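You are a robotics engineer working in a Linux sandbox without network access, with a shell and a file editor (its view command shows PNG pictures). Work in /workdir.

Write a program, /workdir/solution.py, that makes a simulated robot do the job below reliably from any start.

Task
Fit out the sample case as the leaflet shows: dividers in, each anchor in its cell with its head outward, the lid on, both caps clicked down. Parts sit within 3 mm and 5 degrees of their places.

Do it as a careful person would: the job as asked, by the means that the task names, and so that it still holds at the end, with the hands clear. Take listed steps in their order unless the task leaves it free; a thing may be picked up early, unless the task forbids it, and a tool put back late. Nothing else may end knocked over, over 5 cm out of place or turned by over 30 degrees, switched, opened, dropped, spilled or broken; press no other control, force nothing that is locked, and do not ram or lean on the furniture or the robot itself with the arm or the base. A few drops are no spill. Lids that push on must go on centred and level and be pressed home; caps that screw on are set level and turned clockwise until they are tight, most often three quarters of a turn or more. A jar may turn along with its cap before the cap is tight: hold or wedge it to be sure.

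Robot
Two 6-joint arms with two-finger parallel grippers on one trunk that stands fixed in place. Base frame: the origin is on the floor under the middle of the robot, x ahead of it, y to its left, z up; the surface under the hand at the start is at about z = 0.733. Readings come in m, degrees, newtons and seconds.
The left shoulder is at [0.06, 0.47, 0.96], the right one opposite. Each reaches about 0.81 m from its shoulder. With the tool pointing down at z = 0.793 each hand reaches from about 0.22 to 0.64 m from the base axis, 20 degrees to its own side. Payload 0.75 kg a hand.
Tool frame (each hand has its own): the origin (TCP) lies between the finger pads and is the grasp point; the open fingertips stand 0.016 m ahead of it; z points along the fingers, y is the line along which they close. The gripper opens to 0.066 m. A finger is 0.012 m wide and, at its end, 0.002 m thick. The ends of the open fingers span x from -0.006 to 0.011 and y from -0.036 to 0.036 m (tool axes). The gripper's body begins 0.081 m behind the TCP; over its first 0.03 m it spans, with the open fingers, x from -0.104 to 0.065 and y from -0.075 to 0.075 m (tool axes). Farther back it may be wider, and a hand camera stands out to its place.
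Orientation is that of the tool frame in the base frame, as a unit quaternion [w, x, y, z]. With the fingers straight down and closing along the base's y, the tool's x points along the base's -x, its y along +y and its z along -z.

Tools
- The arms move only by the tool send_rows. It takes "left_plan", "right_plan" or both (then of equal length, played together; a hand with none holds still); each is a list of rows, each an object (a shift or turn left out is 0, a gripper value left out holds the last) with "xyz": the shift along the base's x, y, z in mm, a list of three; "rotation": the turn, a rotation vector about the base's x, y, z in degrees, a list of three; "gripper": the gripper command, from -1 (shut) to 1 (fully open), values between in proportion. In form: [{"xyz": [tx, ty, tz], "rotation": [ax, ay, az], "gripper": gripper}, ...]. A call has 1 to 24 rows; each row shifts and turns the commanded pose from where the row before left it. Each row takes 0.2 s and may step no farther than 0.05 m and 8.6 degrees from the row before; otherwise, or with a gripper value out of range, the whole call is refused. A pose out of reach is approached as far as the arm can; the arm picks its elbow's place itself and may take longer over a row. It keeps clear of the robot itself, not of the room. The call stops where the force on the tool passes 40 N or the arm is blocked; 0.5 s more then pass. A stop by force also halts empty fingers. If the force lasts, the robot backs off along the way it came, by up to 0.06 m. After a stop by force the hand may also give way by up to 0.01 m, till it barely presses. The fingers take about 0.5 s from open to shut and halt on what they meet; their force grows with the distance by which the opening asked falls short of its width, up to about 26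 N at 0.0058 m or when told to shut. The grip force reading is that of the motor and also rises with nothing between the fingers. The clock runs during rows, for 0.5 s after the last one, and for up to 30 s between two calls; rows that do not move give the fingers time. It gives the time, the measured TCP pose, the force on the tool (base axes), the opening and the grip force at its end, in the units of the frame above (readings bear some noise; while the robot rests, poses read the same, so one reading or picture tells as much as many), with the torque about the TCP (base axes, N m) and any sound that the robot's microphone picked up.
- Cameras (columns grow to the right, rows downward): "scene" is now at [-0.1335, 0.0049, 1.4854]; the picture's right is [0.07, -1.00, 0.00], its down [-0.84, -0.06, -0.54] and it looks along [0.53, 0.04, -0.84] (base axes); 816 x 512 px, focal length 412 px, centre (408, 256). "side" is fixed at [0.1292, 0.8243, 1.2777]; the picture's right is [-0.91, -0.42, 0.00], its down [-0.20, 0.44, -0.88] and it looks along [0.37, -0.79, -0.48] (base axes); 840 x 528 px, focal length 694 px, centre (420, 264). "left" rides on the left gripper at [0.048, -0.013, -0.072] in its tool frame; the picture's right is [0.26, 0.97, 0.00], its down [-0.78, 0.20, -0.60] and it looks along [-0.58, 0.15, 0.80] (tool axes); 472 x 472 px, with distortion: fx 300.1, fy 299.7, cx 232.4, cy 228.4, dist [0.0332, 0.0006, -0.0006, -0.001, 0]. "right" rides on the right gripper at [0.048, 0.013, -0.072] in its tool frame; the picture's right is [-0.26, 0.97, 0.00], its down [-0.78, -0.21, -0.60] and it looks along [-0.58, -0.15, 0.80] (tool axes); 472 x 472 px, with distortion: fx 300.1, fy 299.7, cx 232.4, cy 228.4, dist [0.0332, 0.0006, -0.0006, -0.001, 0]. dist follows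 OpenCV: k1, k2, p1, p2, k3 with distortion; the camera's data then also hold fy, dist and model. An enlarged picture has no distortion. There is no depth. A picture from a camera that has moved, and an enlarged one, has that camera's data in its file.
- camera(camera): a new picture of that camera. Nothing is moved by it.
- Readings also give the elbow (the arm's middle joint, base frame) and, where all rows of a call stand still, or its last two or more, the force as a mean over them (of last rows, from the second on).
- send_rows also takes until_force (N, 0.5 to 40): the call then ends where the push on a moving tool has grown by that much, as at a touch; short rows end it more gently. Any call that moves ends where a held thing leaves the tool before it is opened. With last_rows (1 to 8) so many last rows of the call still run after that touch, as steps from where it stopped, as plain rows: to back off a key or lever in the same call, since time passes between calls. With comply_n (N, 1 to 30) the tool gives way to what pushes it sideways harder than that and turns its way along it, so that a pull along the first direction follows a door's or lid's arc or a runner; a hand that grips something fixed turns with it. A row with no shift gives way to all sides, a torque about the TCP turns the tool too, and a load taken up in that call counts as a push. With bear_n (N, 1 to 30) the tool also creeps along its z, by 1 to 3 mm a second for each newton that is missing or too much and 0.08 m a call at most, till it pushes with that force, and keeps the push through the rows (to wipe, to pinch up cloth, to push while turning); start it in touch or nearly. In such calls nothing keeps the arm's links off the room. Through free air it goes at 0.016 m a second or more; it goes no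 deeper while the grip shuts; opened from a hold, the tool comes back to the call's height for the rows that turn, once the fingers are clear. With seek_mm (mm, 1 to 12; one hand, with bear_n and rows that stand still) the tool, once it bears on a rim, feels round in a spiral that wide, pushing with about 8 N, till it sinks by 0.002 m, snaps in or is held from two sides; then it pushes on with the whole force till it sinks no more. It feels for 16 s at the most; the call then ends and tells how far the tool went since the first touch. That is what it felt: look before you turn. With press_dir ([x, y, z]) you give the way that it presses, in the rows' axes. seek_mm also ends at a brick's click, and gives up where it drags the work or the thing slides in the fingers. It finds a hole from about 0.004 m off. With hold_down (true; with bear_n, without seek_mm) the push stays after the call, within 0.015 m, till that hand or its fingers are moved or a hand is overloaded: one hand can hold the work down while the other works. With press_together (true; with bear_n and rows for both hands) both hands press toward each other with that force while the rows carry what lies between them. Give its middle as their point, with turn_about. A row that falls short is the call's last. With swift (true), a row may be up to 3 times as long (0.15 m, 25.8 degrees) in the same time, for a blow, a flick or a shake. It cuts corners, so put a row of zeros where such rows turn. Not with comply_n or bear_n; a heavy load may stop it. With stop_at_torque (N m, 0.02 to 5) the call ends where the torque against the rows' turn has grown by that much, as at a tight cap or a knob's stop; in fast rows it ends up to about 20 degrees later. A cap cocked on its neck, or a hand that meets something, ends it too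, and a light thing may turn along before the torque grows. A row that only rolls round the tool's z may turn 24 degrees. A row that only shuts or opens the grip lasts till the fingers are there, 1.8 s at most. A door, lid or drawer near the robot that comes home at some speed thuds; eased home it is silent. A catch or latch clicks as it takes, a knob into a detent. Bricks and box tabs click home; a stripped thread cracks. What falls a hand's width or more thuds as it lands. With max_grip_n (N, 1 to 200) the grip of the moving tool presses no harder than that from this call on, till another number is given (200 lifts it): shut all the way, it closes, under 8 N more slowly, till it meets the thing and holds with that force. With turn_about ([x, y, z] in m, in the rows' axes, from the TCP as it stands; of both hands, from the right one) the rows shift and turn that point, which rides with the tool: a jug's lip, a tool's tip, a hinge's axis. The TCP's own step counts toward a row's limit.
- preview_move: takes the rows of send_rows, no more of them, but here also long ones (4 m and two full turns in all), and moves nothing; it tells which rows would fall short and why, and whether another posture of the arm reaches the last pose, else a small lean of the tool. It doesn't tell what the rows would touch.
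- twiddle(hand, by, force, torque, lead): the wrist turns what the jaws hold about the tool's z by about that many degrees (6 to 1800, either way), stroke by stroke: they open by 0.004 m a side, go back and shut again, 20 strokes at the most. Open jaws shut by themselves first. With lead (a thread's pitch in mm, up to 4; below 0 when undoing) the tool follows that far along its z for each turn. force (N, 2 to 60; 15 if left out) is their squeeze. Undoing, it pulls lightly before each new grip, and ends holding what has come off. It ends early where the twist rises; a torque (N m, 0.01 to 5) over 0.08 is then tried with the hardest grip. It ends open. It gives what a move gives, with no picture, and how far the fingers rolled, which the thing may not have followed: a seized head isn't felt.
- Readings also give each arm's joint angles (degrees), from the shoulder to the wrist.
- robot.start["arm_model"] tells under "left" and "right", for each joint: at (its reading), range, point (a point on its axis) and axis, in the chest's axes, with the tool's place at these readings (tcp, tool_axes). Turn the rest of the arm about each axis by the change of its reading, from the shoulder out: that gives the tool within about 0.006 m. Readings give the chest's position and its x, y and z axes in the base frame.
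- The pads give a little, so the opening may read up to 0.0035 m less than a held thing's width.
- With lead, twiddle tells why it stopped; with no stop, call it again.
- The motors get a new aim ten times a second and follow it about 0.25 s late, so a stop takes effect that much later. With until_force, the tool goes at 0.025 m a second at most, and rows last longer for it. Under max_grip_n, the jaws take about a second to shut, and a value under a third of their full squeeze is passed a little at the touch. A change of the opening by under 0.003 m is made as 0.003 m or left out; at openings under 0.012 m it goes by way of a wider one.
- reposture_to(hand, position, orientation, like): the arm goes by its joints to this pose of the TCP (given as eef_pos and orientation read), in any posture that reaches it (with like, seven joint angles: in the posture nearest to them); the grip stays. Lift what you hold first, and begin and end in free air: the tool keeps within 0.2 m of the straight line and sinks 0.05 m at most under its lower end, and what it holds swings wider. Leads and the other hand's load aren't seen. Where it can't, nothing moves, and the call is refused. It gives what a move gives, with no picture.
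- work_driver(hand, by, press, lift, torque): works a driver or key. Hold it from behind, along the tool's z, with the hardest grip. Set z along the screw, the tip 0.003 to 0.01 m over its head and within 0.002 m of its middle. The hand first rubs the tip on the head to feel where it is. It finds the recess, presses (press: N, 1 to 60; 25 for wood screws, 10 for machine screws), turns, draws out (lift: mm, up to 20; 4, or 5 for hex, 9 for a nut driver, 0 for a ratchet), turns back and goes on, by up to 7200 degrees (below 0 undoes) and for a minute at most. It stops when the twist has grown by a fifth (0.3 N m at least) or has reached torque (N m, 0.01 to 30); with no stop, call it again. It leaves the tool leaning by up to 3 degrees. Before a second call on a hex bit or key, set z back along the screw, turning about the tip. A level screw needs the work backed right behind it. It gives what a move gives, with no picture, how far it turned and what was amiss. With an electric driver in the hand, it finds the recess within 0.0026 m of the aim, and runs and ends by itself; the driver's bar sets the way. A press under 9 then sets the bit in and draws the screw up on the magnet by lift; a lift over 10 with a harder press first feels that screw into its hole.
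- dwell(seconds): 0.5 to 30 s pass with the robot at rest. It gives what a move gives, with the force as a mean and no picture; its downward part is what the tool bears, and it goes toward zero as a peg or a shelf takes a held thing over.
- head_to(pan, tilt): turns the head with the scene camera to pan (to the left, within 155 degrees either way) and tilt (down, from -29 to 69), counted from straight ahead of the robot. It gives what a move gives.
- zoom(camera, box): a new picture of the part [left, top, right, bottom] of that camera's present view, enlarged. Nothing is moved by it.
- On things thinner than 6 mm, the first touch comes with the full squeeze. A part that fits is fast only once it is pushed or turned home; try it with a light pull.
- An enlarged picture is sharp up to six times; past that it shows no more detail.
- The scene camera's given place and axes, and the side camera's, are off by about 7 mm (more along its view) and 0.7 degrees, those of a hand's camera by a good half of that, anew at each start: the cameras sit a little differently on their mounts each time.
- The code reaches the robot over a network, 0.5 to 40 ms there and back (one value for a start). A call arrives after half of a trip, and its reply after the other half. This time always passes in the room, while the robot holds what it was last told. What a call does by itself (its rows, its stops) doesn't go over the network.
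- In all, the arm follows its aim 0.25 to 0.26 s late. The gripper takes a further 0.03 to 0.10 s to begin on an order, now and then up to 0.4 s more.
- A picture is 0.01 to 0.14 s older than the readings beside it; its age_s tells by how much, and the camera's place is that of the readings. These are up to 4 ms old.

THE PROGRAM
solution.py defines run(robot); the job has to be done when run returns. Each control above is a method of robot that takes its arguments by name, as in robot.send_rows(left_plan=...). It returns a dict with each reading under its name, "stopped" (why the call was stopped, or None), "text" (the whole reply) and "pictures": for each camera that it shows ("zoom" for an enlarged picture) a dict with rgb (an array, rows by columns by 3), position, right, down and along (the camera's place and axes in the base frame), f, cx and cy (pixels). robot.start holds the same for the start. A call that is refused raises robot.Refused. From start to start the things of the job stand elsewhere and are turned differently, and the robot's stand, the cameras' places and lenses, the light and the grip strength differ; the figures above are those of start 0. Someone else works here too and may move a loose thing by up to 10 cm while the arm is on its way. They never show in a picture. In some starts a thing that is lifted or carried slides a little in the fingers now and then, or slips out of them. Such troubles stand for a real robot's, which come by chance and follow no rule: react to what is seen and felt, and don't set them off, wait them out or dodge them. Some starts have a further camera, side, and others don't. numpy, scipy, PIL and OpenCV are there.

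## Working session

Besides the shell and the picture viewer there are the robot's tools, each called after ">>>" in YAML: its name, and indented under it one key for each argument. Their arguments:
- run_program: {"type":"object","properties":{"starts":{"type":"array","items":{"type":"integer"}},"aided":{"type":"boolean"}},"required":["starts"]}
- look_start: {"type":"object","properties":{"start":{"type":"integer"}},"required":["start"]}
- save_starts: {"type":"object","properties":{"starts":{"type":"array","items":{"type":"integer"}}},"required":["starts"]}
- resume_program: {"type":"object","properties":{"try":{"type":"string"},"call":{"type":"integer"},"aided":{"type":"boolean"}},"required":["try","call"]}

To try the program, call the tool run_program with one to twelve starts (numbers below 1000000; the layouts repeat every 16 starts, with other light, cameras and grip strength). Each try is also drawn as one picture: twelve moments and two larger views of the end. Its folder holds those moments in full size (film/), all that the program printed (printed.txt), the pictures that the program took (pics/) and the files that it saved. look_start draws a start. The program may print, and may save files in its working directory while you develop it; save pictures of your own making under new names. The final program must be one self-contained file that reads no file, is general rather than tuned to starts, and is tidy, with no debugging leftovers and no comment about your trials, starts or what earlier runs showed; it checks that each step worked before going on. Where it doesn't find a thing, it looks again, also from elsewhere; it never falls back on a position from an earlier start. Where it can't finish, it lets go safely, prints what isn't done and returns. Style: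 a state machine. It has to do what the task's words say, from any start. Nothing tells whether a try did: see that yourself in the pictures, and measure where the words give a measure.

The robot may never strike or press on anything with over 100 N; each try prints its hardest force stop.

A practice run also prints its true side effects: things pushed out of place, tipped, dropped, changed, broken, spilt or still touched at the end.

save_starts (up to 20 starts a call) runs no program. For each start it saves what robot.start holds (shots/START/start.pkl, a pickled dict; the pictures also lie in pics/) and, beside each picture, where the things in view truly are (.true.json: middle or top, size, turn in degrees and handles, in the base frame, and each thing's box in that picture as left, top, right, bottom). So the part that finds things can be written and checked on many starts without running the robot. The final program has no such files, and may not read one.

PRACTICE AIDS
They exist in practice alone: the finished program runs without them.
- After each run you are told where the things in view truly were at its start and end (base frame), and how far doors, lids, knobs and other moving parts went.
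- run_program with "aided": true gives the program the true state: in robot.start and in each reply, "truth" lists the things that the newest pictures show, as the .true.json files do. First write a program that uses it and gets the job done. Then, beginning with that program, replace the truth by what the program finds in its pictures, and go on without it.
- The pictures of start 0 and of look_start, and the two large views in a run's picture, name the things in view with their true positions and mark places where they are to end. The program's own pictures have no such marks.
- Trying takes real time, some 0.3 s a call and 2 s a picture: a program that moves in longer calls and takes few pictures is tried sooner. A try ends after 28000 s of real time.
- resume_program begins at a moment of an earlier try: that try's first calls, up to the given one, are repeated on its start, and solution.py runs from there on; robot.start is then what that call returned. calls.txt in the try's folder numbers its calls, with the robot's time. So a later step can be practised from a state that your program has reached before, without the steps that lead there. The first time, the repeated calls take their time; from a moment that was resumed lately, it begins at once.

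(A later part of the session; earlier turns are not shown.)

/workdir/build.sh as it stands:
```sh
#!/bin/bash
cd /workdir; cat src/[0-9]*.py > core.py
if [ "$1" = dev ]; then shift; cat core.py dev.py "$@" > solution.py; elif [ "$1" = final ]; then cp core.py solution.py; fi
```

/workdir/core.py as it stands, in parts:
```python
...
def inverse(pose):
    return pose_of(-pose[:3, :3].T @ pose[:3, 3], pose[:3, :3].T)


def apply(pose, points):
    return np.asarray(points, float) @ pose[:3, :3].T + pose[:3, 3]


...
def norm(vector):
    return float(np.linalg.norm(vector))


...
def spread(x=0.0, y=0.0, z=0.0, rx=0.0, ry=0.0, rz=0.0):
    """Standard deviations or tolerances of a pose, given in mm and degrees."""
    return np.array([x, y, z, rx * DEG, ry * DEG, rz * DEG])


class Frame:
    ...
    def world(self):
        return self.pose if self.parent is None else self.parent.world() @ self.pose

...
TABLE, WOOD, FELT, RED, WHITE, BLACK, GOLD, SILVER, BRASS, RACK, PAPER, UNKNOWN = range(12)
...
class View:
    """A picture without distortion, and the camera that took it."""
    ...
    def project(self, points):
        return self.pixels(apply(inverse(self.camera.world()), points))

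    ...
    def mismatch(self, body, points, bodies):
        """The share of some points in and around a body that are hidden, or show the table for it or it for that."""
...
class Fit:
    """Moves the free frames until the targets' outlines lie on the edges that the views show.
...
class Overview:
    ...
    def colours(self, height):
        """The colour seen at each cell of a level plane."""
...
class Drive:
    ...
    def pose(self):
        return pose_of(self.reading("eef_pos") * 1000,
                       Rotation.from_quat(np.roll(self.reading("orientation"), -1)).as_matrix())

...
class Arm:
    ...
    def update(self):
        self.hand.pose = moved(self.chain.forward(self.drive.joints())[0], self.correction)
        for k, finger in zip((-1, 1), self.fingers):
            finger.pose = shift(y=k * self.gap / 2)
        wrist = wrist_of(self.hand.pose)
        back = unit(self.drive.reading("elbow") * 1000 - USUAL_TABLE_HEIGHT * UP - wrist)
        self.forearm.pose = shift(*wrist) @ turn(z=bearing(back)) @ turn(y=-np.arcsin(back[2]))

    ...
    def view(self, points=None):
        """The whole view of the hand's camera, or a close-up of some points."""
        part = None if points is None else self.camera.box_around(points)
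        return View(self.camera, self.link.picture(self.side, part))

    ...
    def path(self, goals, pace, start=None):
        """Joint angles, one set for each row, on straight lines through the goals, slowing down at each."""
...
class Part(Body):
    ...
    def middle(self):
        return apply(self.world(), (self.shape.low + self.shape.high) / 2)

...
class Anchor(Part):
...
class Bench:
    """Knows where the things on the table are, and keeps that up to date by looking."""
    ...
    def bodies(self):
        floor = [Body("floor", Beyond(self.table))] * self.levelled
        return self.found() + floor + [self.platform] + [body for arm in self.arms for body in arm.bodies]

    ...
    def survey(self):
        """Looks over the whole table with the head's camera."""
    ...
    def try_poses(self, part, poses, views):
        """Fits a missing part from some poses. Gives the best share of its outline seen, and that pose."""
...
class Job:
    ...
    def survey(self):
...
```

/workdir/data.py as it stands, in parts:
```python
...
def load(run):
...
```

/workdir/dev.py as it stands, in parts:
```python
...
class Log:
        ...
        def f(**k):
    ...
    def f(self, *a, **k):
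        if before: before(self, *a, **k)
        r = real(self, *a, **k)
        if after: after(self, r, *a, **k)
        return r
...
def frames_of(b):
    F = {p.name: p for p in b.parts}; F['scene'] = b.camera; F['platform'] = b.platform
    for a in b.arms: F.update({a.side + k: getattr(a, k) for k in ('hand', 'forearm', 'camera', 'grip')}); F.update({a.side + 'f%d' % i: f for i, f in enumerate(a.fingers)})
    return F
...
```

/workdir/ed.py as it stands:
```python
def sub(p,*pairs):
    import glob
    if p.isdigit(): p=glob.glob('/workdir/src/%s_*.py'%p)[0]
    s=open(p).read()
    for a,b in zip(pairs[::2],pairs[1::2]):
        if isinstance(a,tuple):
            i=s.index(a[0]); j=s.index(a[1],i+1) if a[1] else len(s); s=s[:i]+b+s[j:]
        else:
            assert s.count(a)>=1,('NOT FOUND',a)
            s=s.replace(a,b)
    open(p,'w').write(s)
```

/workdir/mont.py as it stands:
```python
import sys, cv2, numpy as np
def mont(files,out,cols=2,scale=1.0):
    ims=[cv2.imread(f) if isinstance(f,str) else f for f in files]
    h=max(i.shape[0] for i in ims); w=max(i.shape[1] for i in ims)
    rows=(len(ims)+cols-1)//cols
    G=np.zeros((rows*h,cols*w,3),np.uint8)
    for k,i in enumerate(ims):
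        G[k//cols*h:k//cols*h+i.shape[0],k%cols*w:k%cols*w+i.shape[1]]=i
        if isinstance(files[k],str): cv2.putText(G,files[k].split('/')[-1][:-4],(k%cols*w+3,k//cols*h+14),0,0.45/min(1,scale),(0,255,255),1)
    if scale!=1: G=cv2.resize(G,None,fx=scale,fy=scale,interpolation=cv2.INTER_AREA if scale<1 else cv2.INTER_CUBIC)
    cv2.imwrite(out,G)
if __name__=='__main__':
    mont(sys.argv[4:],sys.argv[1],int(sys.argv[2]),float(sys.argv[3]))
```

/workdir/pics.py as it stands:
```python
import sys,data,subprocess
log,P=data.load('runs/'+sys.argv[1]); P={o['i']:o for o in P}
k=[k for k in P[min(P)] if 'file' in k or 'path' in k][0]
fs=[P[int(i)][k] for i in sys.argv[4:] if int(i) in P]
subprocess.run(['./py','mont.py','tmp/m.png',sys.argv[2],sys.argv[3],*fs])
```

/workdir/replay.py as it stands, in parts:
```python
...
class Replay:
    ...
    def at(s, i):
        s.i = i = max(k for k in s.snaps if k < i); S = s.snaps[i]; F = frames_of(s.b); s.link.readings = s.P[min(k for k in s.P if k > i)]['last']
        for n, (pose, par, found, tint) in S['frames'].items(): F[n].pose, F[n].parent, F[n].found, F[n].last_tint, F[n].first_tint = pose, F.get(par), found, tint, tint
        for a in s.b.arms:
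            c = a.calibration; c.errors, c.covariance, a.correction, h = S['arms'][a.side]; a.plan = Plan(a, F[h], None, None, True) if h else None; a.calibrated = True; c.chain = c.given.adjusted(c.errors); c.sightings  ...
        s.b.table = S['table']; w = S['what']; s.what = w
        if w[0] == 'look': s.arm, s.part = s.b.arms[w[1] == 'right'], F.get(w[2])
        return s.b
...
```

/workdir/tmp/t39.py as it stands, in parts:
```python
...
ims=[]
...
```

```bash
cd /workdir && cat src/40_overview.py | sed -n 1,113p; sed -n '/^def anchor_shape/,/^def lid_shape/p' src/20_models.py; sed -n '/^class Frame/,/^class Body/p' src/10_head.py src/20_models.py | head -50; ./build.sh; cat > tmp/t71.py <<'E'
import sys,re,time; sys.path.insert(0,'/workdir')
from replay import *
np.set_printoptions(precision=2,suppress=True,linewidth=200)
for run in sys.argv[1:]:
    R=Replay('runs/'+run); b=R.at(min(R.snaps)+1); print(run,R.what)
    real=Bench.try_poses
    def tp(s,part,poses,views):
        if isinstance(part,Anchor):
            out=[]
            for p in poses:
                sh,part.pose=real(s,part,[p],views); out.append('%.2f/%.2f'%(sh,views[0].mismatch(part,Anchor.HEAD,s.bodies())))
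            print('  try %-26s'%part.name,R.i,poses[0][:2,3].round(),*out)
        return real(s,part,poses,views)
    Bench.try_poses=tp
    b.survey(); Bench.try_poses=real
E
./py tmp/t71.py 057_start167 | grep -E 'silver|survey'
```

```text
# ------------------------------------------------------------------------------------- table overview

GRID_STEP, GRID_ORIGIN, GRID_SHAPE = 2.5, np.array([100.0, -720.0]), (330, 576)


def cells_of(points):
    """The rows and columns of the table grid under the points."""
    cells = np.rint((np.asarray(points)[..., :2] - GRID_ORIGIN) / GRID_STEP).astype(int)
    return tuple(np.moveaxis(np.clip(cells, 0, np.array(GRID_SHAPE) - 1), -1, 0))


def paint(grid, points, value, origin=GRID_ORIGIN):
    """Fills the convex hull of the points, as seen from above."""
    corners = np.rint((points[:, 1::-1] - origin[::-1]) / GRID_STEP * 16).astype(np.int32)
    cv2.fillConvexPoly(grid, cv2.convexHull(corners), float(value), shift=4)


def grown(grid, distance):
    size = 2 * int(round(distance / GRID_STEP)) + 1
    return cv2.dilate(grid.astype(np.float32), cv2.getStructuringElement(cv2.MORPH_ELLIPSE, (size, size)))


def patch(half_x, half_y, x=0.0, y=0.0):
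    return box((x - half_x, x + half_x), (y - half_y, y + half_y), [0])


class Beyond:
    """Stands in for the shape of what shows past the edges of the table, given by its cells."""

    pieces = []

    def __init__(self, table):
        self.table = table

    def hit(self, origin, rays):
        depth = origin[2] / np.maximum(-rays[:, 2], 1e-3)
        on_table = self.table[cells_of(origin + rays * depth[:, None])]
        return np.where(on_table, np.inf, 2 * depth), np.full(len(rays), UNKNOWN)


class Overview:
    """The table as seen from above, put together from views of one camera."""

    def __init__(self, views, table=None):
        self.views, self.layers = views, {}
        self.table = self.find_table() if table is None else table

    def colours(self, height):
        """The colour seen at each cell of a level plane."""
        if height not in self.layers:
            places = np.dstack([np.dstack(np.indices(GRID_SHAPE)) * GRID_STEP + GRID_ORIGIN,
                                np.full(GRID_SHAPE, height)])
            tint = np.full(GRID_SHAPE + (3,), 9, np.float32)
            for view in self.views:
                pixels = view.project(places)
                seen = view.contains(pixels, 1)
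                tint[seen] = view.tints(view.sample(pixels)[seen])
            distance = np.array([unlikeness(tint, PALETTE[colour]) + 2 * np.log(PALETTE[colour, 3:6].prod() / 3e-4)
                                 for colour in range(PAPER)])
            self.layers[height] = np.where(distance.min(axis=0) < 30, distance.argmin(axis=0), UNKNOWN)
        return self.layers[height]

    def find_table(self):
        """The cells that lie on the table."""
        green = cv2.erode(np.uint8(self.colours(0) == TABLE), np.ones((5, 5), np.uint8))
        _, labels, stats, _ = cv2.connectedComponentsWithStats(green)
        cells = np.argwhere((labels > 0) & (stats[labels, cv2.CC_STAT_AREA] > 2000))
        grid = np.zeros(GRID_SHAPE, np.float32)
        if len(cells):
            paint(grid, cells * GRID_STEP + GRID_ORIGIN, 1)
        return grid > 0

    def covered(self, bodies, height):
        """The cells of a level plane at which the bodies are seen."""
        grid, eye = np.zeros(GRID_SHAPE, np.float32), self.views[0].camera.world()[:3, 3]
        for body in bodies:
            pose = body.world()
            for piece in body.shape.pieces:
                rays = apply(pose, piece) - eye
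                if rays[:, 2].max() < 0:
                    paint(grid, eye + rays * (height - eye[2]) / np.minimum(rays[:, 2:], -20), 1)
        return grown(grid, 3) > 0

    def search(self, pattern, height, known, count=1, turns=60):
        """The likeliest poses of a pattern, best first, each with a score of up to 1.

        The pattern lists colours and patches: these colours are on these patches and not around them.
        """
        free = ~self.covered(known, height)
        evidence = [(np.isin(self.colours(height), colours) & free).astype(np.float32) for colours, _ in pattern]
        radius = max(np.linalg.norm(np.vstack(patches), axis=1).max() for _, patches in pattern)
        half = int(radius / GRID_STEP) + 8
        best, best_yaw = np.zeros(GRID_SHAPE, np.float32), np.zeros(GRID_SHAPE)
        for yaw in np.arange(turns * len(pattern)) * np.pi / turns:
            score = 0
            for seen, (_, patches) in zip(evidence, pattern):
                inside = np.zeros((2 * half + 1,) * 2, np.float32)
                for corners in patches:
                    paint(inside, apply(turn(z=yaw), corners), 1, np.full(2, -half * GRID_STEP))
                around = grown(inside, 16) - grown(inside, 7)
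                score = score + cv2.filter2D(seen, -1, inside / inside.sum() - around / around.sum()) / len(pattern)
            best_yaw[score > best] = yaw
            best = np.maximum(best, score)
        found, best = [], best * self.table
        while len(found) < count and best.max() > 0.15:
            cell = np.unravel_index(best.argmax(), GRID_SHAPE)
            pose = shift(*(np.array(cell) * GRID_STEP + GRID_ORIGIN)) @ turn(z=best_yaw[cell])
            found.append((pose, float(best[cell])))
            size = np.abs(np.vstack([corners for _, patches in pattern for corners in patches])).max(axis=0)
            paint(best, apply(pose, patch(size[0] + 14, size[1] + 12)), 0)
        return found

def anchor_shape(metal, head):
    """An anchor along x, with its middle at the origin and its head toward +x."""
    at, tail = WASHER_AT[head], -49.5 if head in ("eye", "hook") else -49.0
    solids = [lathe([(tail, SLEEVE_RADIUS), (tail + 12, 5.5)], 0),
              lathe([(tail + 12, SLEEVE_RADIUS), (at, SLEEVE_RADIUS)], 0)]
    if head == "countersunk":
        solids.append(lathe([(at - 6, SLEEVE_RADIUS), (at, WASHER_RADIUS), (at + 2, WASHER_RADIUS)], 0))
    else:
        solids += [lathe([(at, WASHER_RADIUS), (at + 2.2, WASHER_RADIUS)], 0),
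                   lathe([(at + 2.2, 9.0), (at + 10, 9.0)], 0, 12)]
    if head == "stud":
        solids.append(lathe([(41, 4.7), (47.5, 4.7), (49, 3.5)], 0, 12))
    elif head == "dome":
        solids.append(lathe([(37, 8), (41, 8), (44, 7.4), (46.6, 5.7), (48.4, 3.1), (49, 0.8)], 0, 12))
    elif head != "countersunk":
        solids.append(lathe([(20, 3.5), (25, 3.5)], 0, 8))
        section = lathe([(0, 3.3)], 0, 10) + [0, -10.5, 0]
        angles = np.linspace(-60, 170, 11) if head == "hook" else np.linspace(0, 360, 16)
        rings = [apply(shift(x=34.7) @ turn(z=(a + 90) * DEG), section) for a in angles]
        solids += [np.vstack(pair) for pair in zip(rings, rings[1:])]
    return Shape([(metal, solid) for solid in solids])


def lying_anchor(head, roll):
    """The pose of an anchor that rests on its tail and its washer, over the spot under its middle. roll: degrees."""
    slope = (WASHER_RADIUS - SLEEVE_RADIUS) / (WASHER_AT[head] + 49)
    return shift(z=SLEEVE_RADIUS + 49 * slope) @ turn(y=-np.arctan(slope)) @ turn(x=roll * DEG)


def finger_shape(side, colour, margin=0.0):
    """A finger in the tool's axes, with the inner edge of its tip at y = 0. Its root is known only roughly."""
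    def solid(sections, margin):
        return np.vstack([box((x0 - margin, x1 + margin), (side * (y0 - margin), side * (y1 + margin)), [FINGERTIP - h])
                          for h, x0, x1, y0, y1 in sections])

    sections = [(-margin, 0.5, 10.4, 0.0, 2.0), (52, -18.3, 20.8, 5.2, 24.6), (62, -31, 26, 6.0, 31),
                (80, -31, 26, 7.5, 31)]
    if margin:
        return Shape([(colour, solid(sections, margin))])
    return Shape([(colour, solid(sections[:2], 0)), (UNKNOWN, solid([(49, *sections[1][1:]), sections[1]], 1.5))])


def palm_shape():
    return Shape([(UNKNOWN, box((-22, 22), (-78, 78), (-95, -66))),
                  (UNKNOWN, box((-38, 38), (-30, 30), (-225, -90))),
                  (UNKNOWN, box((-118, -30), (-24, 24), (-132, -86))),
                  (UNKNOWN, box((22, 66), (-24, 24), (-115, -69)))])


def forearm_shape():
    """From the wrist, at the origin, along x to the elbow."""
    return Shape([(UNKNOWN, box((-30, 320), (-40, 40), (-35, 35)))])


def platform_shape():
    """The plate on which the arms stand, in the base frame."""
    return Shape([(UNKNOWN, box((-60, 178), (-640, 640), (790, 830)))])


def leaflet_shape():
    """The board leans toward +x. Only its lower part is seen against the table."""
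    return Shape([(colour, apply(turn(y=32 * DEG), box((0, 4), (-212, 212), heights)))
                  for colour, heights in ((PAPER, (0, 110)), (UNKNOWN, (110, 304)))])


class Frame:
    """A pose that is counted from a parent frame, or from the table if it has none."""

    def __init__(self, pose=None, parent=None):
        self.pose = np.eye(4) if pose is None else pose
        self.parent = parent

    def world(self):
        return self.pose if self.parent is None else self.parent.world() @ self.pose

    def place(self, world, parent=None):
        self.parent = parent
        self.pose = world if parent is None else inverse(parent.world()) @ world

    @contextlib.contextmanager
    def imagined_at(self, world):
        pose, parent = self.pose, self.parent
        self.place(world)
        yield
        self.pose, self.parent = pose, parent

    def level_axes(self):
        """Takes a small shift and turn in the frame's own axes to a step, as nudge takes it."""
        world = self.world()
        axes = (turn(z=-yaw_of(world)) @ world)[:3, :3]
        return block_diag(axes, np.linalg.inv(np.column_stack([[1, 0, 0], axes[1], axes[2]])))

    def nudge(self, step):
        """Shifts the frame ahead, to its left and straight up, and changes its roll, pitch and yaw."""
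        world = self.world()
        level = turn(z=yaw_of(world))[:3, :3]
        self.place(moved(world, np.r_[level @ step[:3], level @ [0, *step[4:]]]) @ turn(x=step[3]), self.parent)

    def lineage(self):
        return [self] + ([] if self.parent is None else self.parent.lineage())


# --------------------------------------------------------------------------------------------- models

TABLE, WOOD, FELT, RED, WHITE, BLACK, GOLD, SILVER, BRASS, RACK, PAPER, UNKNOWN = range(12)

CASE_X, CASE_Y, WALL = 117.5, 96.5, 8.0
FLOOR, RIM = 6.0, 36.0
PIN_X, PIN_TOP = 125.7, 49.7
CROSS_HALF, LONG_HALF, DIVIDER_HEIGHT = 91.0, 112.0, 29.0
GROOVES = (-54.0, -18.0, 18.0, 54.0)
RACK_PITCH, RACK_FLOOR = 26.0, 9.0
LID_X, LID_Y, LID_FRAME, LID_HEIGHT, LID_PANE = 135.5, 96.5, 8.0, 4.2, 3.5
HANDLE_X, HANDLE_Y, HANDLE_TOP = 5.9, 30.0, 22.7
CAP_RADIUS, CAP_HEIGHT = 10.0, 17.7
057_start167 ('survey',)
  try silver eye anchor          78 [638. 208.] 0.00/1.00 0.00/1.00 0.00/1.00 0.00/1.00 0.00/1.00 0.00/1.00
  try silver hook anchor         78 [638. 208.] 0.00/1.00 0.00/1.00 0.00/1.00 0.00/1.00 0.00/1.00 0.00/1.00 0.00/1.00 0.00/1.00 0.00/1.00 0.00/1.00
  try silver dome anchor         78 [638. 208.] 0.00/1.00 0.00/1.00
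  try silver stud anchor         78 [638. 208.] 0.00/1.00 0.00/1.00
  try silver countersunk anchor  78 [638. 208.] 0.00/1.00 0.00/1.00
  try silver eye anchor          79 [320. 155.] 0.00/1.00 0.00/1.00 0.00/1.00 0.00/1.00 0.00/1.00 0.00/1.00
  try silver hook anchor         79 [320. 155.] 0.00/1.00 0.00/1.00 0.00/1.00 0.00/1.00 0.00/1.00 0.00/1.00 0.00/1.00 0.00/1.00 0.00/1.00 0.00/1.00
  try silver dome anchor         79 [320. 155.] 0.00/1.00 0.00/1.00
  try silver stud anchor         79 [320. 155.] 0.00/1.00 0.00/1.00
  try silver countersunk anchor  79 [320. 155.] 0.00/1.00 0.00/1.00
  try silver eye anchor          80 [432. 342.] 0.00/1.00 0.00/1.00 0.00/1.00 0.00/1.00 0.00/1.00 0.00/1.00
  try silver hook anchor         80 [432. 342.] 0.00/0.99 0.00/1.00 0.00/1.00 0.00/1.00 0.00/1.00 0.00/1.00 0.00/1.00 0.00/1.00 0.00/1.00 0.00/1.00
  try silver dome anchor         80 [432. 342.] 0.00/1.00 0.00/1.00
  try silver stud anchor         80 [432. 342.] 0.00/1.00 0.00/1.00
  try silver countersunk anchor  80 [432. 342.] 0.00/1.00 0.00/1.00
  try silver eye anchor          81 [565. 208.] 0.43/0.73 0.57/0.45 0.42/0.74 0.49/0.33 0.38/0.47 0.65/0.33
  try silver hook anchor         81 [565. 208.] 0.34/0.80 0.45/0.09 0.37/0.88 0.91/0.07 0.47/0.54 0.70/0.45 0.41/0.49 0.61/0.40 0.36/0.88 0.72/0.43
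  try silver dome anchor         81 [565. 208.] 0.57/0.59 0.70/0.46
  try silver stud anchor         81 [565. 208.] 0.57/0.57 0.64/0.50
  try silver countersunk anchor  81 [565. 208.] 0.69/0.49 0.61/0.45
  try silver eye anchor          87 [495. 358.] 0.91/0.06 0.39/0.54 0.74/0.21 0.51/0.00 0.64/0.53 0.38/0.57
  try silver hook anchor         87 [495. 358.] 0.74/0.34 0.45/0.00 0.87/0.22 0.44/0.48 0.89/0.25 0.43/0.42 0.63/0.53 0.42/0.47 0.68/0.25 0.44/0.36
  try silver dome anchor         87 [495. 358.] 0.79/0.36 0.53/0.28
  try silver stud anchor         87 [495. 358.] 0.69/0.38 0.62/0.30
  try silver countersunk anchor  87 [495. 358.] 0.59/0.41 0.62/0.21
  try silver eye anchor          92 [538. 592.] 0.00/1.00 0.00/1.00 0.00/1.00 0.00/1.00 0.00/1.00 0.00/1.00
  try silver hook anchor         92 [538. 592.] 0.00/1.00 0.00/1.00 0.00/1.00 0.00/1.00 0.00/1.00 0.00/1.00 0.00/1.00 0.00/1.00 0.00/1.00 0.00/1.00
  try silver dome anchor         92 [538. 592.] 0.00/1.00 0.00/1.00
  try silver stud anchor         92 [538. 592.] 0.00/1.00 0.00/1.00
  try silver countersunk anchor  92 [538. 592.] 0.00/1.00 0.00/1.00
```

```bash
cd /workdir && cat > tmp/t71.py <<'E'
import sys,re,time; sys.path.insert(0,'/workdir')
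from replay import *
np.set_printoptions(precision=2,suppress=True,linewidth=200)
for run in sys.argv[1:]:
    R=Replay('runs/'+run); b=R.b; R.link.readings=R.P[min(k for k in R.P if k>R.i)]['last']; [a.update() for a in b.arms]; print(run,'survey')
    real=Bench.try_poses
    def tp(s,part,poses,views):
        if isinstance(part,Anchor):
            out=[]
            for p in poses:
                sh,part.pose=real(s,part,[p],views); out.append('%.2f/%.2f'%(sh,views[0].mismatch(part,Anchor.HEAD,s.bodies())))
            print('  try %-26s'%part.name,R.i,poses[0][:2,3].round(),*out)
        return real(s,part,poses,views)
    Bench.try_poses=tp
    b.survey(); Bench.try_poses=real
E
./py tmp/t71.py 057_start167 | grep -E 'silver (d|s|c)|survey'; ls runs/057_start167/pics | sed -n 18,28p | tr '\n' ' '
```

```text
057_start167 survey
  try silver dome anchor         21 [638. 208.] 0.84/0.16 0.60/0.32
  try silver stud anchor         21 [638. 208.] 0.91/0.13 0.67/0.33
  try silver countersunk anchor  21 [638. 208.] 0.73/0.24 0.70/0.24
  try silver dome anchor         22 [320. 155.] 0.61/0.23 0.94/0.09
  try silver stud anchor         22 [320. 155.] 0.59/0.20 0.74/0.15
  try silver countersunk anchor  22 [320. 155.] 0.64/0.19 0.73/0.20
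  try silver dome anchor         23 [432. 342.] 0.61/0.45 0.59/0.30
  try silver stud anchor         23 [432. 342.] 0.61/0.45 0.69/0.35
  try silver countersunk anchor  23 [432. 342.] 0.68/0.37 0.64/0.19
  try silver dome anchor         24 [565. 208.] 0.50/0.28 0.69/0.47
  try silver stud anchor         24 [565. 208.] 0.48/0.26 0.66/0.50
  try silver countersunk anchor  24 [565. 208.] 0.59/0.25 0.66/0.46
  try silver dome anchor         25 [495. 358.] 0.70/0.36 0.56/0.29
  try silver stud anchor         25 [495. 358.] 0.63/0.37 0.55/0.30
  try silver countersunk anchor  25 [495. 358.] 0.59/0.40 0.60/0.20
  try silver dome anchor         26 [538. 592.] 0.00/0.11 0.00/0.12
  try silver stud anchor         26 [538. 592.] 0.00/0.13 0.10/0.16
  try silver countersunk anchor  26 [538. 592.] 0.00/0.08 0.00/0.18
012_zoom.png 013_zoom.json 013_zoom.png 014_zoom.json 014_zoom.png 015_zoom.json 015_zoom.png 016_zoom.json 016_zoom.png 017_zoom.json 017_zoom.png 
```

```bash
cd /workdir && ./py pics.py 057_start167 2 1 22 23; cat data.py; ls shots | tr '\n' ' '; ls tmp/*.py | tr '\n' ' '; cat mock.py
```

```text
import pickle, cv2, numpy as np, glob
def load(run):
    log=pickle.load(open(run+'/log.pkl','rb')); out=[]; last=log[0][2]
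    for i,(n,k,o) in enumerate(log):
        if 'left_eef_pos' in o: last=o
        if i and o['pictures']:
            c,p=list(o['pictures'].items())[0]
            out.append(dict(i=i,tag=o.get('tag'),cam=k['camera'],pic=p,kind=c,last=last,truth=o.get('truth')))
    files=[f for f in glob.glob(run+'/pics/*.png') if '/000_' not in f]
    files.sort(key=lambda f:int(f.split('/')[-1].split('_')[0]))
    assert len(files) in (0,len(out)),(len(files),len(out))
    for f,o in zip(files,out): o['file']=f
    return log,out
def pic(o):
    p=dict(o['pic']); p['rgb']=cv2.imread(o['file'])[...,::-1].copy() if 'file' in o else np.full(p['shape'],100,np.uint8); return p
def proj(p,X):
    d=np.asarray(X)-p['position']*1000; z=d@p['along']
    return np.stack([p['cx']+p['f']*(d@p['right'])/z-.5,p['cy']+p['f']*(d@p['down'])/z-.5],-1)
def rect(p,O,a,b,xr,yr,s=8,grid=5,pj=None):
    xs=np.arange(xr[0]*s,xr[1]*s)/s; ys=np.arange(yr[1]*s,yr[0]*s,-1)/s
    X=O+xs[None,:,None]*a+ys[:,None,None]*b
    uv=(pj(X) if pj else proj(p,X)).astype(np.float32)
    im=cv2.remap(p['rgb'],uv[...,0],uv[...,1],cv2.INTER_CUBIC)[...,::-1].copy()
    im=np.uint8(np.clip(im*(120/np.median(im)),0,255)); ov=im.copy()
    for x in range(-300,300,grid):
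        if xr[0]<=x<xr[1]:
            c=int((x-xr[0])*s); cv2.line(ov,(c,0),(c,im.shape[0]),(255,255,0),1)
            if x%(2*grid)==0: cv2.putText(im,str(x),(c+1,10),0,0.35,(0,0,255)); cv2.putText(ov,str(x),(c+1,10),0,0.35,(0,0,255))
    for y in range(-300,300,grid):
        if yr[0]<y<=yr[1]:
            c=int((yr[1]-y)*s); cv2.line(ov,(0,c),(im.shape[1],c),(255,255,0),1)
            if y%(2*grid)==0: cv2.putText(im,str(y),(0,c-1),0,0.35,(0,0,255)); cv2.putText(ov,str(y),(0,c-1),0,0.35,(0,0,255))
    return cv2.addWeighted(im,0.75,ov,0.25,0)
0 1 10 11 12 13 14 15 18 2 3 34 4 5 50 6 66 7 8 82 9 98 tmp/an1.py tmp/an2.py tmp/common.py tmp/e.py tmp/e0.py tmp/e1.py tmp/e2.py tmp/e3.py tmp/e30.py tmp/e31.py tmp/e32.py tmp/e33.py tmp/e4.py tmp/e5.py tmp/e6.py tmp/h1.py tmp/m1.py tmp/m2.py tmp/m3.py tmp/m4.py tmp/m5.py tmp/quiet.py tmp/res.py tmp/t1.py tmp/t10.py tmp/t11.py tmp/t12.py tmp/t13.py tmp/t14.py tmp/t15.py tmp/t16.py tmp/t17.py tmp/t18.py tmp/t19.py tmp/t2.py tmp/t20.py tmp/t20b.py tmp/t21.py tmp/t22.py tmp/t23.py tmp/t24.py tmp/t25.py tmp/t26.py tmp/t27.py tmp/t28.py tmp/t29.py tmp/t3.py tmp/t30.py tmp/t31.py tmp/t32.py tmp/t33.py tmp/t34.py tmp/t35.py tmp/t36.py tmp/t37.py tmp/t38.py tmp/t39.py tmp/t4.py tmp/t40.py tmp/t41.py tmp/t42.py tmp/t43.py tmp/t44.py tmp/t45.py tmp/t46.py tmp/t47.py tmp/t48.py tmp/t49.py tmp/t5.py tmp/t50.py tmp/t51.py tmp/t52.py tmp/t53.py tmp/t54.py tmp/t55.py tmp/t56.py tmp/t57.py tmp/t58.py tmp/t59.py tmp/t6.py tmp/t60.py tmp/t61.py tmp/t62.py tmp/t63.py tmp/t64.py tmp/t65.py tmp/t66.py tmp/t67.py tmp/t68.py tmp/t69.py tmp/t7.py tmp/t70.py tmp/t71.py tmp/t8.py tmp/t9.py tmp/v1.py tmp/x1.py tmp/xs.py """kinematic stand-in for the robot (no contact physics): python3 mock.py LAYOUT ; output in tmp/mock<LAYOUT>/"""
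import pickle, sys, os, numpy as np, cv2
import core as C; from core import *
import data, viz
class Mock:
    class Refused(Exception): pass
    def __init__(s,n):
        s.rng=np.random.default_rng(n); n%=16; s.start=st=pickle.load(open(f'/workdir/shots/{n}/start.pkl','rb')); L,s.table,cam=pickle.load(open('/workdir/tmp/layouts.pkl','rb'))[n]
        log,P=data.load(f'/workdir/runs/00{7+n//8}_start{n}'); s.full=P[0]['pic']; B,s.z0=viz.truth_bodies(P[0]['truth']); s.cam=cam; s.t=0; s.on_move=None
        s.b=b=Bench(type('L',(),dict(act=lambda *a,**k:0,picture=lambda *a:st['pictures']['scene']))(),[]); T={x.name:x.pose for x in B}
        for p in b.parts: p.pose=L.get(p.name,T.get(p.name)); p.found=True; p.parent=None
        if np.cos(yaw_of(b.case.pose)-yaw_of(T['wooden sample case']))<0: b.case.pose=b.case.pose@HALF_TURN
        s.extra=[Body('pl',platform_shape(),shift(z=-s.z0)),Body('label',Shape([(RED,box((-60,60),(-96.7,-96),(8,28)))]),parent=b.case)]
        s.A={}
        class Lk: robot=s; readings=st
        for side in ('left','right'):
            d=Drive(Lk,side); e=s.rng.normal(size=15)*Calibration.PRIOR*.9; e[6:12]=[0,0,733-s.z0,0,0,0]
            m=inverse(d.pose())@given_pose(st['pictures'][side])
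            s.A[side]=dict(d=d,q=d.joints(),cmd=d.command,true=d.chain.adjusted(e),gap=66.,want=66.,held=None,m=m,mt=m@shift(*s.rng.normal(size=3)*3),hand=Body('h',palm_shape()))
            s.A[side]['hand'].pose=s.A[side]['true'].forward(d.joints())[0]
    def read(s,stopped=None,text=''):
        r=dict(time=s.t,stopped=stopped,text=text,pictures={})
        for k,a in s.A.items():
            P=a['d'].chain.forward(a['q'])[0]; w=wrist_of(P); sh=a['d'].chain.shoulder
            r.update({k+'_eef_pos':P[:3,3]/1000,k+'_orientation':np.roll(Rotation.from_matrix(P[:3,:3]).as_quat(),1),k+'_joint angles':np.insert(a['q']/DEG,2,0),k+'_finger_gap':a['gap']/1000,k+'_finger_force':20,k+'_force':np.zeros(3),k+'_elbow':((w+sh)/2+UP*np.sqrt(max(0,303**2-norm(w-sh)**2/4)))/1000})
        return r
    def head_to(s,**k): return s.read()
    def dwell(s,seconds): s.t+=seconds; return s.read()
    def release(s,a):
        p=a['held']; a['held']=None; W=p.world(); c=s.b.case; L=inverse(c.world())@W; flat=shift(*W[:2,3])@turn(z=yaw_of(W))
        if p is c: p.place(flat); return
        seat=min(p.seats,key=lambda t:norm(difference(t,L)/spread(1,1,3,9,9,9 if not isinstance(p,Cap) else 1e5)))
        if norm((seat-L)[:2,3])<4.5:
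            p.parent=c; p.pose=shift(*(L-seat)[:2,3])@seat if isinstance(p,Anchor) else seat
        else: p.place(flat@(p.lies[0] if not isinstance(p,Divider) else shift(z=1.5)@turn(x=np.pi/2)))
    def send_rows(s,left_plan=None,right_plan=None,**o):
        for side,rows in (('left',left_plan),('right',right_plan)):
            a=s.A[side]; d=a['d']; assert rows is None or 1<=len(rows)<=24
            for r in rows or []:
                st=np.r_[r.get('xyz',[0,0,0]),np.array(r.get('rotation',[0,0,0]))*DEG]; assert norm(st[:3])<=50 and norm(st[3:])<=8.6*DEG and abs(r.get('gripper',0))<=1; s.t+=.2
                if st.any():
                    a['cmd']=moved(a['cmd'],st); qc=d.chain.solve(a['cmd'])
                    if d.chain.stretch(a['cmd'])>606 or np.any(qc<d.chain.limits[:,0]) or np.any(qc>d.chain.limits[:,1]):
                        print('MOCK reach',side,qc/DEG,d.chain.stretch(a['cmd'])); a['cmd']=d.command_for(a['q']); return s.read(text='out of reach')
                    qc=2*qc-d.chain.refine(d.command_for(qc),qc); a['q']=np.clip(a['q'],qc-d.FRICTION,qc+d.FRICTION); a['hand'].pose=a['true'].forward(a['q'])[0]
                    pts=np.vstack([apply(a['hand'].pose@shift(y=k*a['gap']/2),FW[k]) for k in (-1,1)]+[apply(a['hand'].pose,PW)])
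                    for b in s.b.parts+s.extra[:1]+[x['hand'] for x in s.A.values() if x is not a]:
                        if b is not a['held'] and b.shape.distance(apply(inverse(b.world()),pts),1)<-1.2 and getattr(s,'hit',0)!=(b,int(s.t/10)): s.hit=(b,int(s.t/10)); print('MOCK hit',side,b.name)
                    if s.on_move and s.on_move(s,a): return s.read('the held thing left the tool')
                if 'gripper' in r:
                    w=33*(r['gripper']+1)
                    if a['held'] and w>a['gap']: s.release(a)
                    if not a['held'] and w<a['gap']:
                        ys=np.arange(-a['gap']/2,a['gap']/2,.5); line=apply(a['hand'].pose,[[5.4,y,13] for y in ys])
                        for b in s.b.parts:
                            if b.shape.distance(apply(inverse(b.world()),line),1)<0:
                                ins=np.array([b.shape.distance(apply(inverse(b.world()),[p]),1)<0 for p in line]); b.place(b.world(),a['hand']); b.pose=shift(y=-ys[ins].mean())@b.pose; a['held']=b; a['gap']=ins.sum()*.5-.5; break
                    if not a['held']: a['gap']=w
        s.t+=.5; return s.read()
    def zoom(s,camera,box):
        F=s.full if camera=='scene' else s.start['pictures'][camera]; h,w=s.start['pictures'][camera]['rgb'].shape[:2]; k=w/(box[2]-box[0]); o=dict(F,f=F['f']*k,cx=(F['cx']-box[0])*k,cy=(F['cy']-box[1])*k); pose=s.cam
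        B=s.b.parts+s.extra
        for side,a in s.A.items():
            B=B+[Body('f',FS[k],shift(y=k*a['gap']/2),a['hand']) for k in (-1,1)]+[a['hand']]*(side!=camera)
            if side==camera:
                G=a['d'].chain.forward(a['q'])[0]@a['m']; o.update(position=G[:3,3]/1000,right=G[:3,0],down=G[:3,1],along=G[:3,2]); pose=a['hand'].pose@a['mt']
        v=View.__new__(View); v.camera=Frame(pose); v.f=o['f']; v.centre=np.array([o['cx'],o['cy']])-.5
        rays=v.rays(np.dstack(np.indices((h,w))[::-1]).reshape(-1,2)).reshape(h,w,3); R=rays@pose[:3,:3].T; X=pose[:3,3]-R*pose[2,3]/np.minimum(R[...,2:],-1e-3)
        col=np.where(grown(s.table,8)[cells_of(X)]+((X[...,0]<280)&(abs(X[...,1])<550)&(X[...,0]>190))>0,TABLE,UNKNOWN); dep=np.full((h,w),np.inf)
        for b in B:
            l=inverse(b.world())@pose; px=v.project(apply(b.world(),b.shape.points)); x0,y0=np.clip(px.min(0),0,[w,h]).astype(int); x1,y1=np.clip(px.max(0)+2,0,[w,h]).astype(int)
            if x1>x0 and y1>y0:
                d,c=[q.reshape(y1-y0,x1-x0) for q in b.shape.hit(l[:3,3],rays[y0:y1,x0:x1].reshape(-1,3)@l[:3,:3].T)]; m=d<dep[y0:y1,x0:x1]; dep[y0:y1,x0:x1][m]=d[m]; col[y0:y1,x0:x1][m]=c[m]
        t=np.vstack([PALETTE[:,:3],PALETTE[BLACK,:3]])+[-.1,-.1,np.log(130)]; e=np.exp(np.c_[t[:,0],0*t[:,0],t[:,1]]); rgb=e/e.mean(1,keepdims=True)*np.exp(t[:,2:])-8
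        o['rgb']=np.uint8(np.clip(cv2.GaussianBlur(rgb.astype(np.float32)[col],(0,0),.7),0,255))
        T=[dict(name={'case':'wooden sample case','cross divider':'red cross divider'}.get(p.name,'white long divider' if 'long' in p.name else p.name),centre=(p.middle()+UP*s.z0)/1000,yaw=yaw_of(p.world())/DEG,foot_top_z=[s.z0/1000,0]) for p in [s.b.case]+s.b.dividers+s.b.anchors]
        return dict(pictures={'zoom':o},text='',truth=T)
FS={k:finger_shape(k,BLACK) for k in (-1,1)}; FW={k:FS[k].wireframe(6) for k in FS}; PW=palm_shape().wireframe(15)
if __name__=='__main__':
    import solution
    n=int(sys.argv[1]); m=Mock(n); d=f'/workdir/tmp/mock{n}'; os.system(f'rm -rf {d}; mkdir -p {d}'); os.chdir(d)
    if len(sys.argv)>2: exec(open('/workdir/'+sys.argv[2]).read())
    solution.run(m)
```

View /workdir/tmp/m.png

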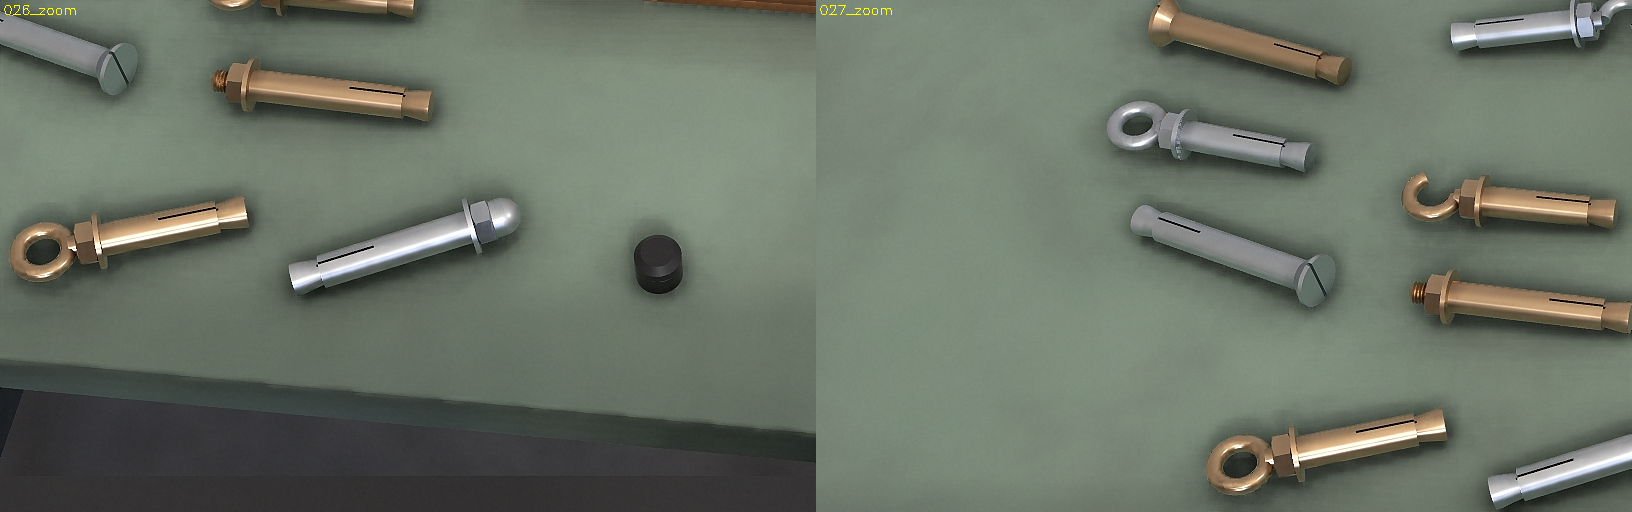

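```bash
cd /workdir && cat > tmp/t72.py <<'E'
"""collect: per run, the state at find_anchors (first survey) -> tmp/ident/RUN.pkl (log index of pictures, poses)"""
import sys,os,pickle; sys.path.insert(0,'/workdir')
from replay import *
os.makedirs('tmp/ident',exist_ok=True)
for run in sys.argv[1:]:
    run=run.split('/')[-1]
    R=Replay('runs/'+run); b=R.b; R.link.readings=R.P[min(k for k in R.P if k>R.i)]['last']; [a.update() for a in b.arms]; out=[]
    real=Bench.try_poses
    def tp(s,part,poses,views):
        if isinstance(part,Anchor) and 'eye' in part.name:
            out.append(dict(metal=part.metal,spot=poses[0]@inverse(part.lies[0]),pic=data.pic(R.P[R.i]),tint=views[0].table_tint,
               frames={n:(f.pose.copy(),getattr(f,'found',None)) for n,f in frames_of(s).items()},table=s.table))
        return real(s,part,poses,views)
    Bench.try_poses=tp
    b.survey(); Bench.try_poses=real
    pickle.dump(out,open(f'tmp/ident/{run}.pkl','wb')); print(run,len(out),[p.name for p in b.parts if not p.found])
E
(./py tmp/t72.py runs/057_start1{67,69,71,72,73,74} & ./py tmp/t72.py runs/057_start1{75,76,77,78,79,80}; wait)
cat > tmp/t73.py <<'E'
import sys,os,pickle,glob; sys.path.insert(0,'/workdir')
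from replay import *
from multiprocessing import Pool
LAY=pickle.load(open('tmp/layouts.pkl','rb'))
R=Replay('runs/057_start167'); b=R.b; F=frames_of(b)
def one(f):
    n=int(f.split('start')[1][:-4]); L=LAY[n%16][0]; res=[]
    for o in pickle.load(open(f,'rb')):
        for k,(p,fd) in o['frames'].items(): F[k].pose,F[k].found=p,fd
        b.table=o['table']; b.levelled=True; b.camera.first_tint=b.camera.last_tint=o['tint']
        A=[a for a in b.anchors if a.metal==o['metal']]; view=View(b.camera,o['pic'])
        true=min(A,key=lambda a:norm(L[a.name][:2,3]-o['spot'][:2,3]) if a.name in L else 1e9)
        real=norm(L[true.name][:2,3]-o['spot'][:2,3])<30
        S={}
        for a in A:
            for lie in a.lies:
                sc=b.likeness(a,o['spot']@lie,view) if hasattr(b,'likeness') else None
                if sc is None:
                    sh,a.pose=b.try_poses(a,[o['spot']@lie],[view]); sc=sh-view.mismatch(a,Anchor.HEAD,b.bodies())
                key=(a.name,bool(real and a.pose[:2,0]@L[true.name][:2,0]>0)); S[key]=max(S.get(key,-9),sc)
        if real:
            t=S.pop((true.name,True)); w=max(S,key=S.get); res.append((t-S[w],t-S[true.name,False],t,f[10:-4],true.name,w))
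        else: res.append((9,9,max(S.values()),f[10:-4],'none',o['spot'][:2,3].round()))
    return res
res=sum(Pool(2).map(one,sorted(glob.glob('tmp/ident/'+(sys.argv[1] if len(sys.argv)>1 else '')+'*.pkl'))),[])
real=[r for r in res if r[4]!='none']; print(len(real),'median',np.median([r[:3] for r in real],axis=0).round(2))
for k,m in ((0,8),(1,4),(2,3)):
    for r in sorted(real,key=lambda r:r[k])[:m]: print(k,'%.2f flip %.2f score %.2f'%r[:3],*r[3:])
for r in sorted([r for r in res if r[4]=='none'],key=lambda r:-r[2])[:3]: print('none %.2f'%r[2],*r[3:])
E
time ./py tmp/t73.py
```

```text
057_start175 12 []
057_start176 12 []
057_start177 12 []
057_start178 12 []
057_start179 12 []
057_start180 12 []
057_start167 12 []
057_start169 12 []
057_start171 12 []
057_start172 12 []
057_start173 12 []
057_start174 12 []
115 median [0.23 0.45 0.85]
0 0.00 flip 0.21 score 0.61 057_start178 silver countersunk anchor ('silver hook anchor', True)
0 0.01 flip 0.14 score 0.45 057_start167 silver countersunk anchor ('silver hook anchor', True)
0 0.02 flip 0.11 score 0.59 057_start171 silver countersunk anchor ('silver eye anchor', False)
0 0.03 flip 0.17 score 0.54 057_start177 silver countersunk anchor ('silver eye anchor', True)
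0 0.03 flip 0.20 score 0.60 057_start176 silver countersunk anchor ('silver hook anchor', True)
0 0.04 flip 0.19 score 0.68 057_start179 silver countersunk anchor ('silver hook anchor', True)
0 0.06 flip 0.25 score 0.66 057_start172 silver countersunk anchor ('silver hook anchor', True)
0 0.09 flip 0.20 score 0.59 057_start180 silver countersunk anchor ('silver eye anchor', False)
1 0.02 flip 0.11 score 0.59 057_start171 silver countersunk anchor ('silver eye anchor', False)
1 0.12 flip 0.12 score 0.59 057_start175 silver countersunk anchor ('silver countersunk anchor', False)
1 0.10 flip 0.13 score 0.61 057_start173 silver countersunk anchor ('silver eye anchor', True)
1 0.01 flip 0.14 score 0.45 057_start167 silver countersunk anchor ('silver hook anchor', True)
2 0.01 flip 0.14 score 0.45 057_start167 silver countersunk anchor ('silver hook anchor', True)
2 0.03 flip 0.17 score 0.54 057_start177 silver countersunk anchor ('silver eye anchor', True)
2 0.15 flip 0.23 score 0.57 057_start174 silver countersunk anchor ('silver eye anchor', True)
none 0.90 057_start175 none [258. 412.]
none 0.89 057_start174 none [315. 292.]
none 0.87 057_start172 none [262. 125.]
real	1m9.058s
user	2m13.904s
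sys	0m0.163s
```

```bash
cd /workdir && cat > tmp/e1.py <<'E'
from ed import sub
sub('30','''        within, without = inward / (1 + (as_inside / 30) ** 2), (1 - inward) / (1 + (as_outside / 30) ** 2)
''','''        within, without = inward / (1 + (as_inside / 30) ** 2), (1 - inward) / (1 + (as_outside / 30) ** 2)
        within = np.maximum(within, MIRRORED * without * (self.colours[1] == TABLE) * (depth > 0))
''','''MIRROR_DEPTH = 6  # pixels along its outline in which silver may mirror the table
''','''MIRROR_DEPTH = 6  # pixels along its outline in which silver may mirror the table
MIRRORED = 0.2  # how likely a wider area of silver is to look like the table
''')
E
PYTHONPATH=. ./py tmp/e1.py; ./build.sh; ./py tmp/t73.py
```

```text
115 median [0.23 0.45 0.86]
0 0.00 flip 0.21 score 0.61 057_start178 silver countersunk anchor ('silver hook anchor', True)
0 0.02 flip 0.12 score 0.61 057_start171 silver countersunk anchor ('silver eye anchor', False)
0 0.03 flip 0.18 score 0.55 057_start177 silver countersunk anchor ('silver eye anchor', True)
0 0.05 flip 0.20 score 0.70 057_start179 silver countersunk anchor ('silver hook anchor', True)
0 0.09 flip 0.47 score 0.81 057_start167 silver stud anchor ('silver dome anchor', True)
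0 0.11 flip 0.30 score 0.71 057_start172 silver countersunk anchor ('silver hook anchor', True)
0 0.11 flip 0.20 score 0.61 057_start180 silver countersunk anchor ('silver hook anchor', True)
0 0.12 flip 0.26 score 0.57 057_start167 silver countersunk anchor ('silver hook anchor', True)
1 0.02 flip 0.12 score 0.61 057_start171 silver countersunk anchor ('silver eye anchor', False)
1 0.13 flip 0.13 score 0.60 057_start175 silver countersunk anchor ('silver countersunk anchor', False)
1 0.16 flip 0.18 score 0.70 057_start173 silver countersunk anchor ('silver eye anchor', True)
1 0.03 flip 0.18 score 0.55 057_start177 silver countersunk anchor ('silver eye anchor', True)
2 0.03 flip 0.18 score 0.55 057_start177 silver countersunk anchor ('silver eye anchor', True)
2 0.12 flip 0.26 score 0.57 057_start167 silver countersunk anchor ('silver hook anchor', True)
2 0.13 flip 0.13 score 0.60 057_start175 silver countersunk anchor ('silver countersunk anchor', False)
none 0.90 057_start175 none [258. 412.]
none 0.89 057_start174 none [315. 292.]
none 0.87 057_start172 none [262. 125.]
```

```bash
cd /workdir && cat dev.py | sed -n '/^def overlay/,/^def /p' | head -30; cat > tmp/t74.py <<'E'
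import sys,os,pickle,glob; sys.path.insert(0,'/workdir')
from replay import *
LAY=pickle.load(open('tmp/layouts.pkl','rb'))
R=Replay('runs/057_start167'); b=R.b; F=frames_of(b); ims=[]
for f in sorted(glob.glob('tmp/ident/*.pkl')):
    n=int(f.split('start')[1][:-4]); L=LAY[n%16][0]; a=F[sys.argv[1]]
    for o in pickle.load(open(f,'rb')):
        if a.name not in L or o['metal']!=a.metal or norm(L[a.name][:2,3]-o['spot'][:2,3])>30: continue
        for k,(p,fd) in o['frames'].items(): F[k].pose,F[k].found=p,fd
        b.table=o['table']; b.levelled=True; b.camera.first_tint=b.camera.last_tint=o['tint']; view=View(b.camera,o['pic'])
        sh,a.pose=b.try_poses(a,[p for p in (o['spot']@l for l in a.lies) if p[:2,0]@L[a.name][:2,0]>0],[view])
        fit=Fit([view],[a],b.bodies()+[a],{a:spread(8,8,rz=6)},4); im=cv2.resize(o['pic']['rgb'][...,::-1].copy(),None,fx=2,fy=2,interpolation=cv2.INTER_CUBIC)
        for ol in fit.outlines:
            for p,m in zip(view.project(apply(a.world(),ol.points)),ol.misfit): cv2.circle(im,tuple(np.int32(p*2+1)),1,(0,255,0) if abs(m)<1.5 else (255,0,255),-1)
        c=view.project(a.middle())*2; im=cv2.getRectSubPix(im,(520,300),tuple(map(float,c))); cv2.putText(im,'%d %.2f %.2f'%(n,sh,view.mismatch(a,Anchor.HEAD,b.bodies())),(3,14),0,.5,(0,255,255)); ims.append(im)
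ims+=[ims[0]*0]*(-len(ims)%3); cv2.imwrite('tmp/m.png',np.vstack([np.hstack(ims[i:i+3]) for i in range(0,len(ims),3)]))
E
./py tmp/t74.py "silver countersunk anchor"
```

```text
def overlay(fit, name):
    ims = []
    for view in dict.fromkeys(o.view for o in fit.outlines):
        im = np.uint8(np.clip(view.rgb[..., ::-1] * 1.25, 0, 255)).copy()
        for o in fit.outlines:
            if o.view is view:
                for p, m in zip(view.project(apply(o.body.world(), o.points)), o.misfit):
                    cv2.circle(im, (int(p[0] * 8), int(p[1] * 8)), 6, (0, 255, 0) if abs(m) < 1.5 else (255, 0, 255), -1, cv2.LINE_AA, 3)
        ims.append(cv2.copyMakeBorder(im, 0, 512 - len(im), 0, 0, cv2.BORDER_CONSTANT))
    if ims: cv2.imwrite('o%04d%s.jpg' % (len(RB.log) - 1, name), np.hstack(ims), [cv2.IMWRITE_JPEG_QUALITY, 80])
def tpose(t): return shift(*np.array(t['centre']) * 1000) @ turn(z=t['yaw'] * DEG)
```

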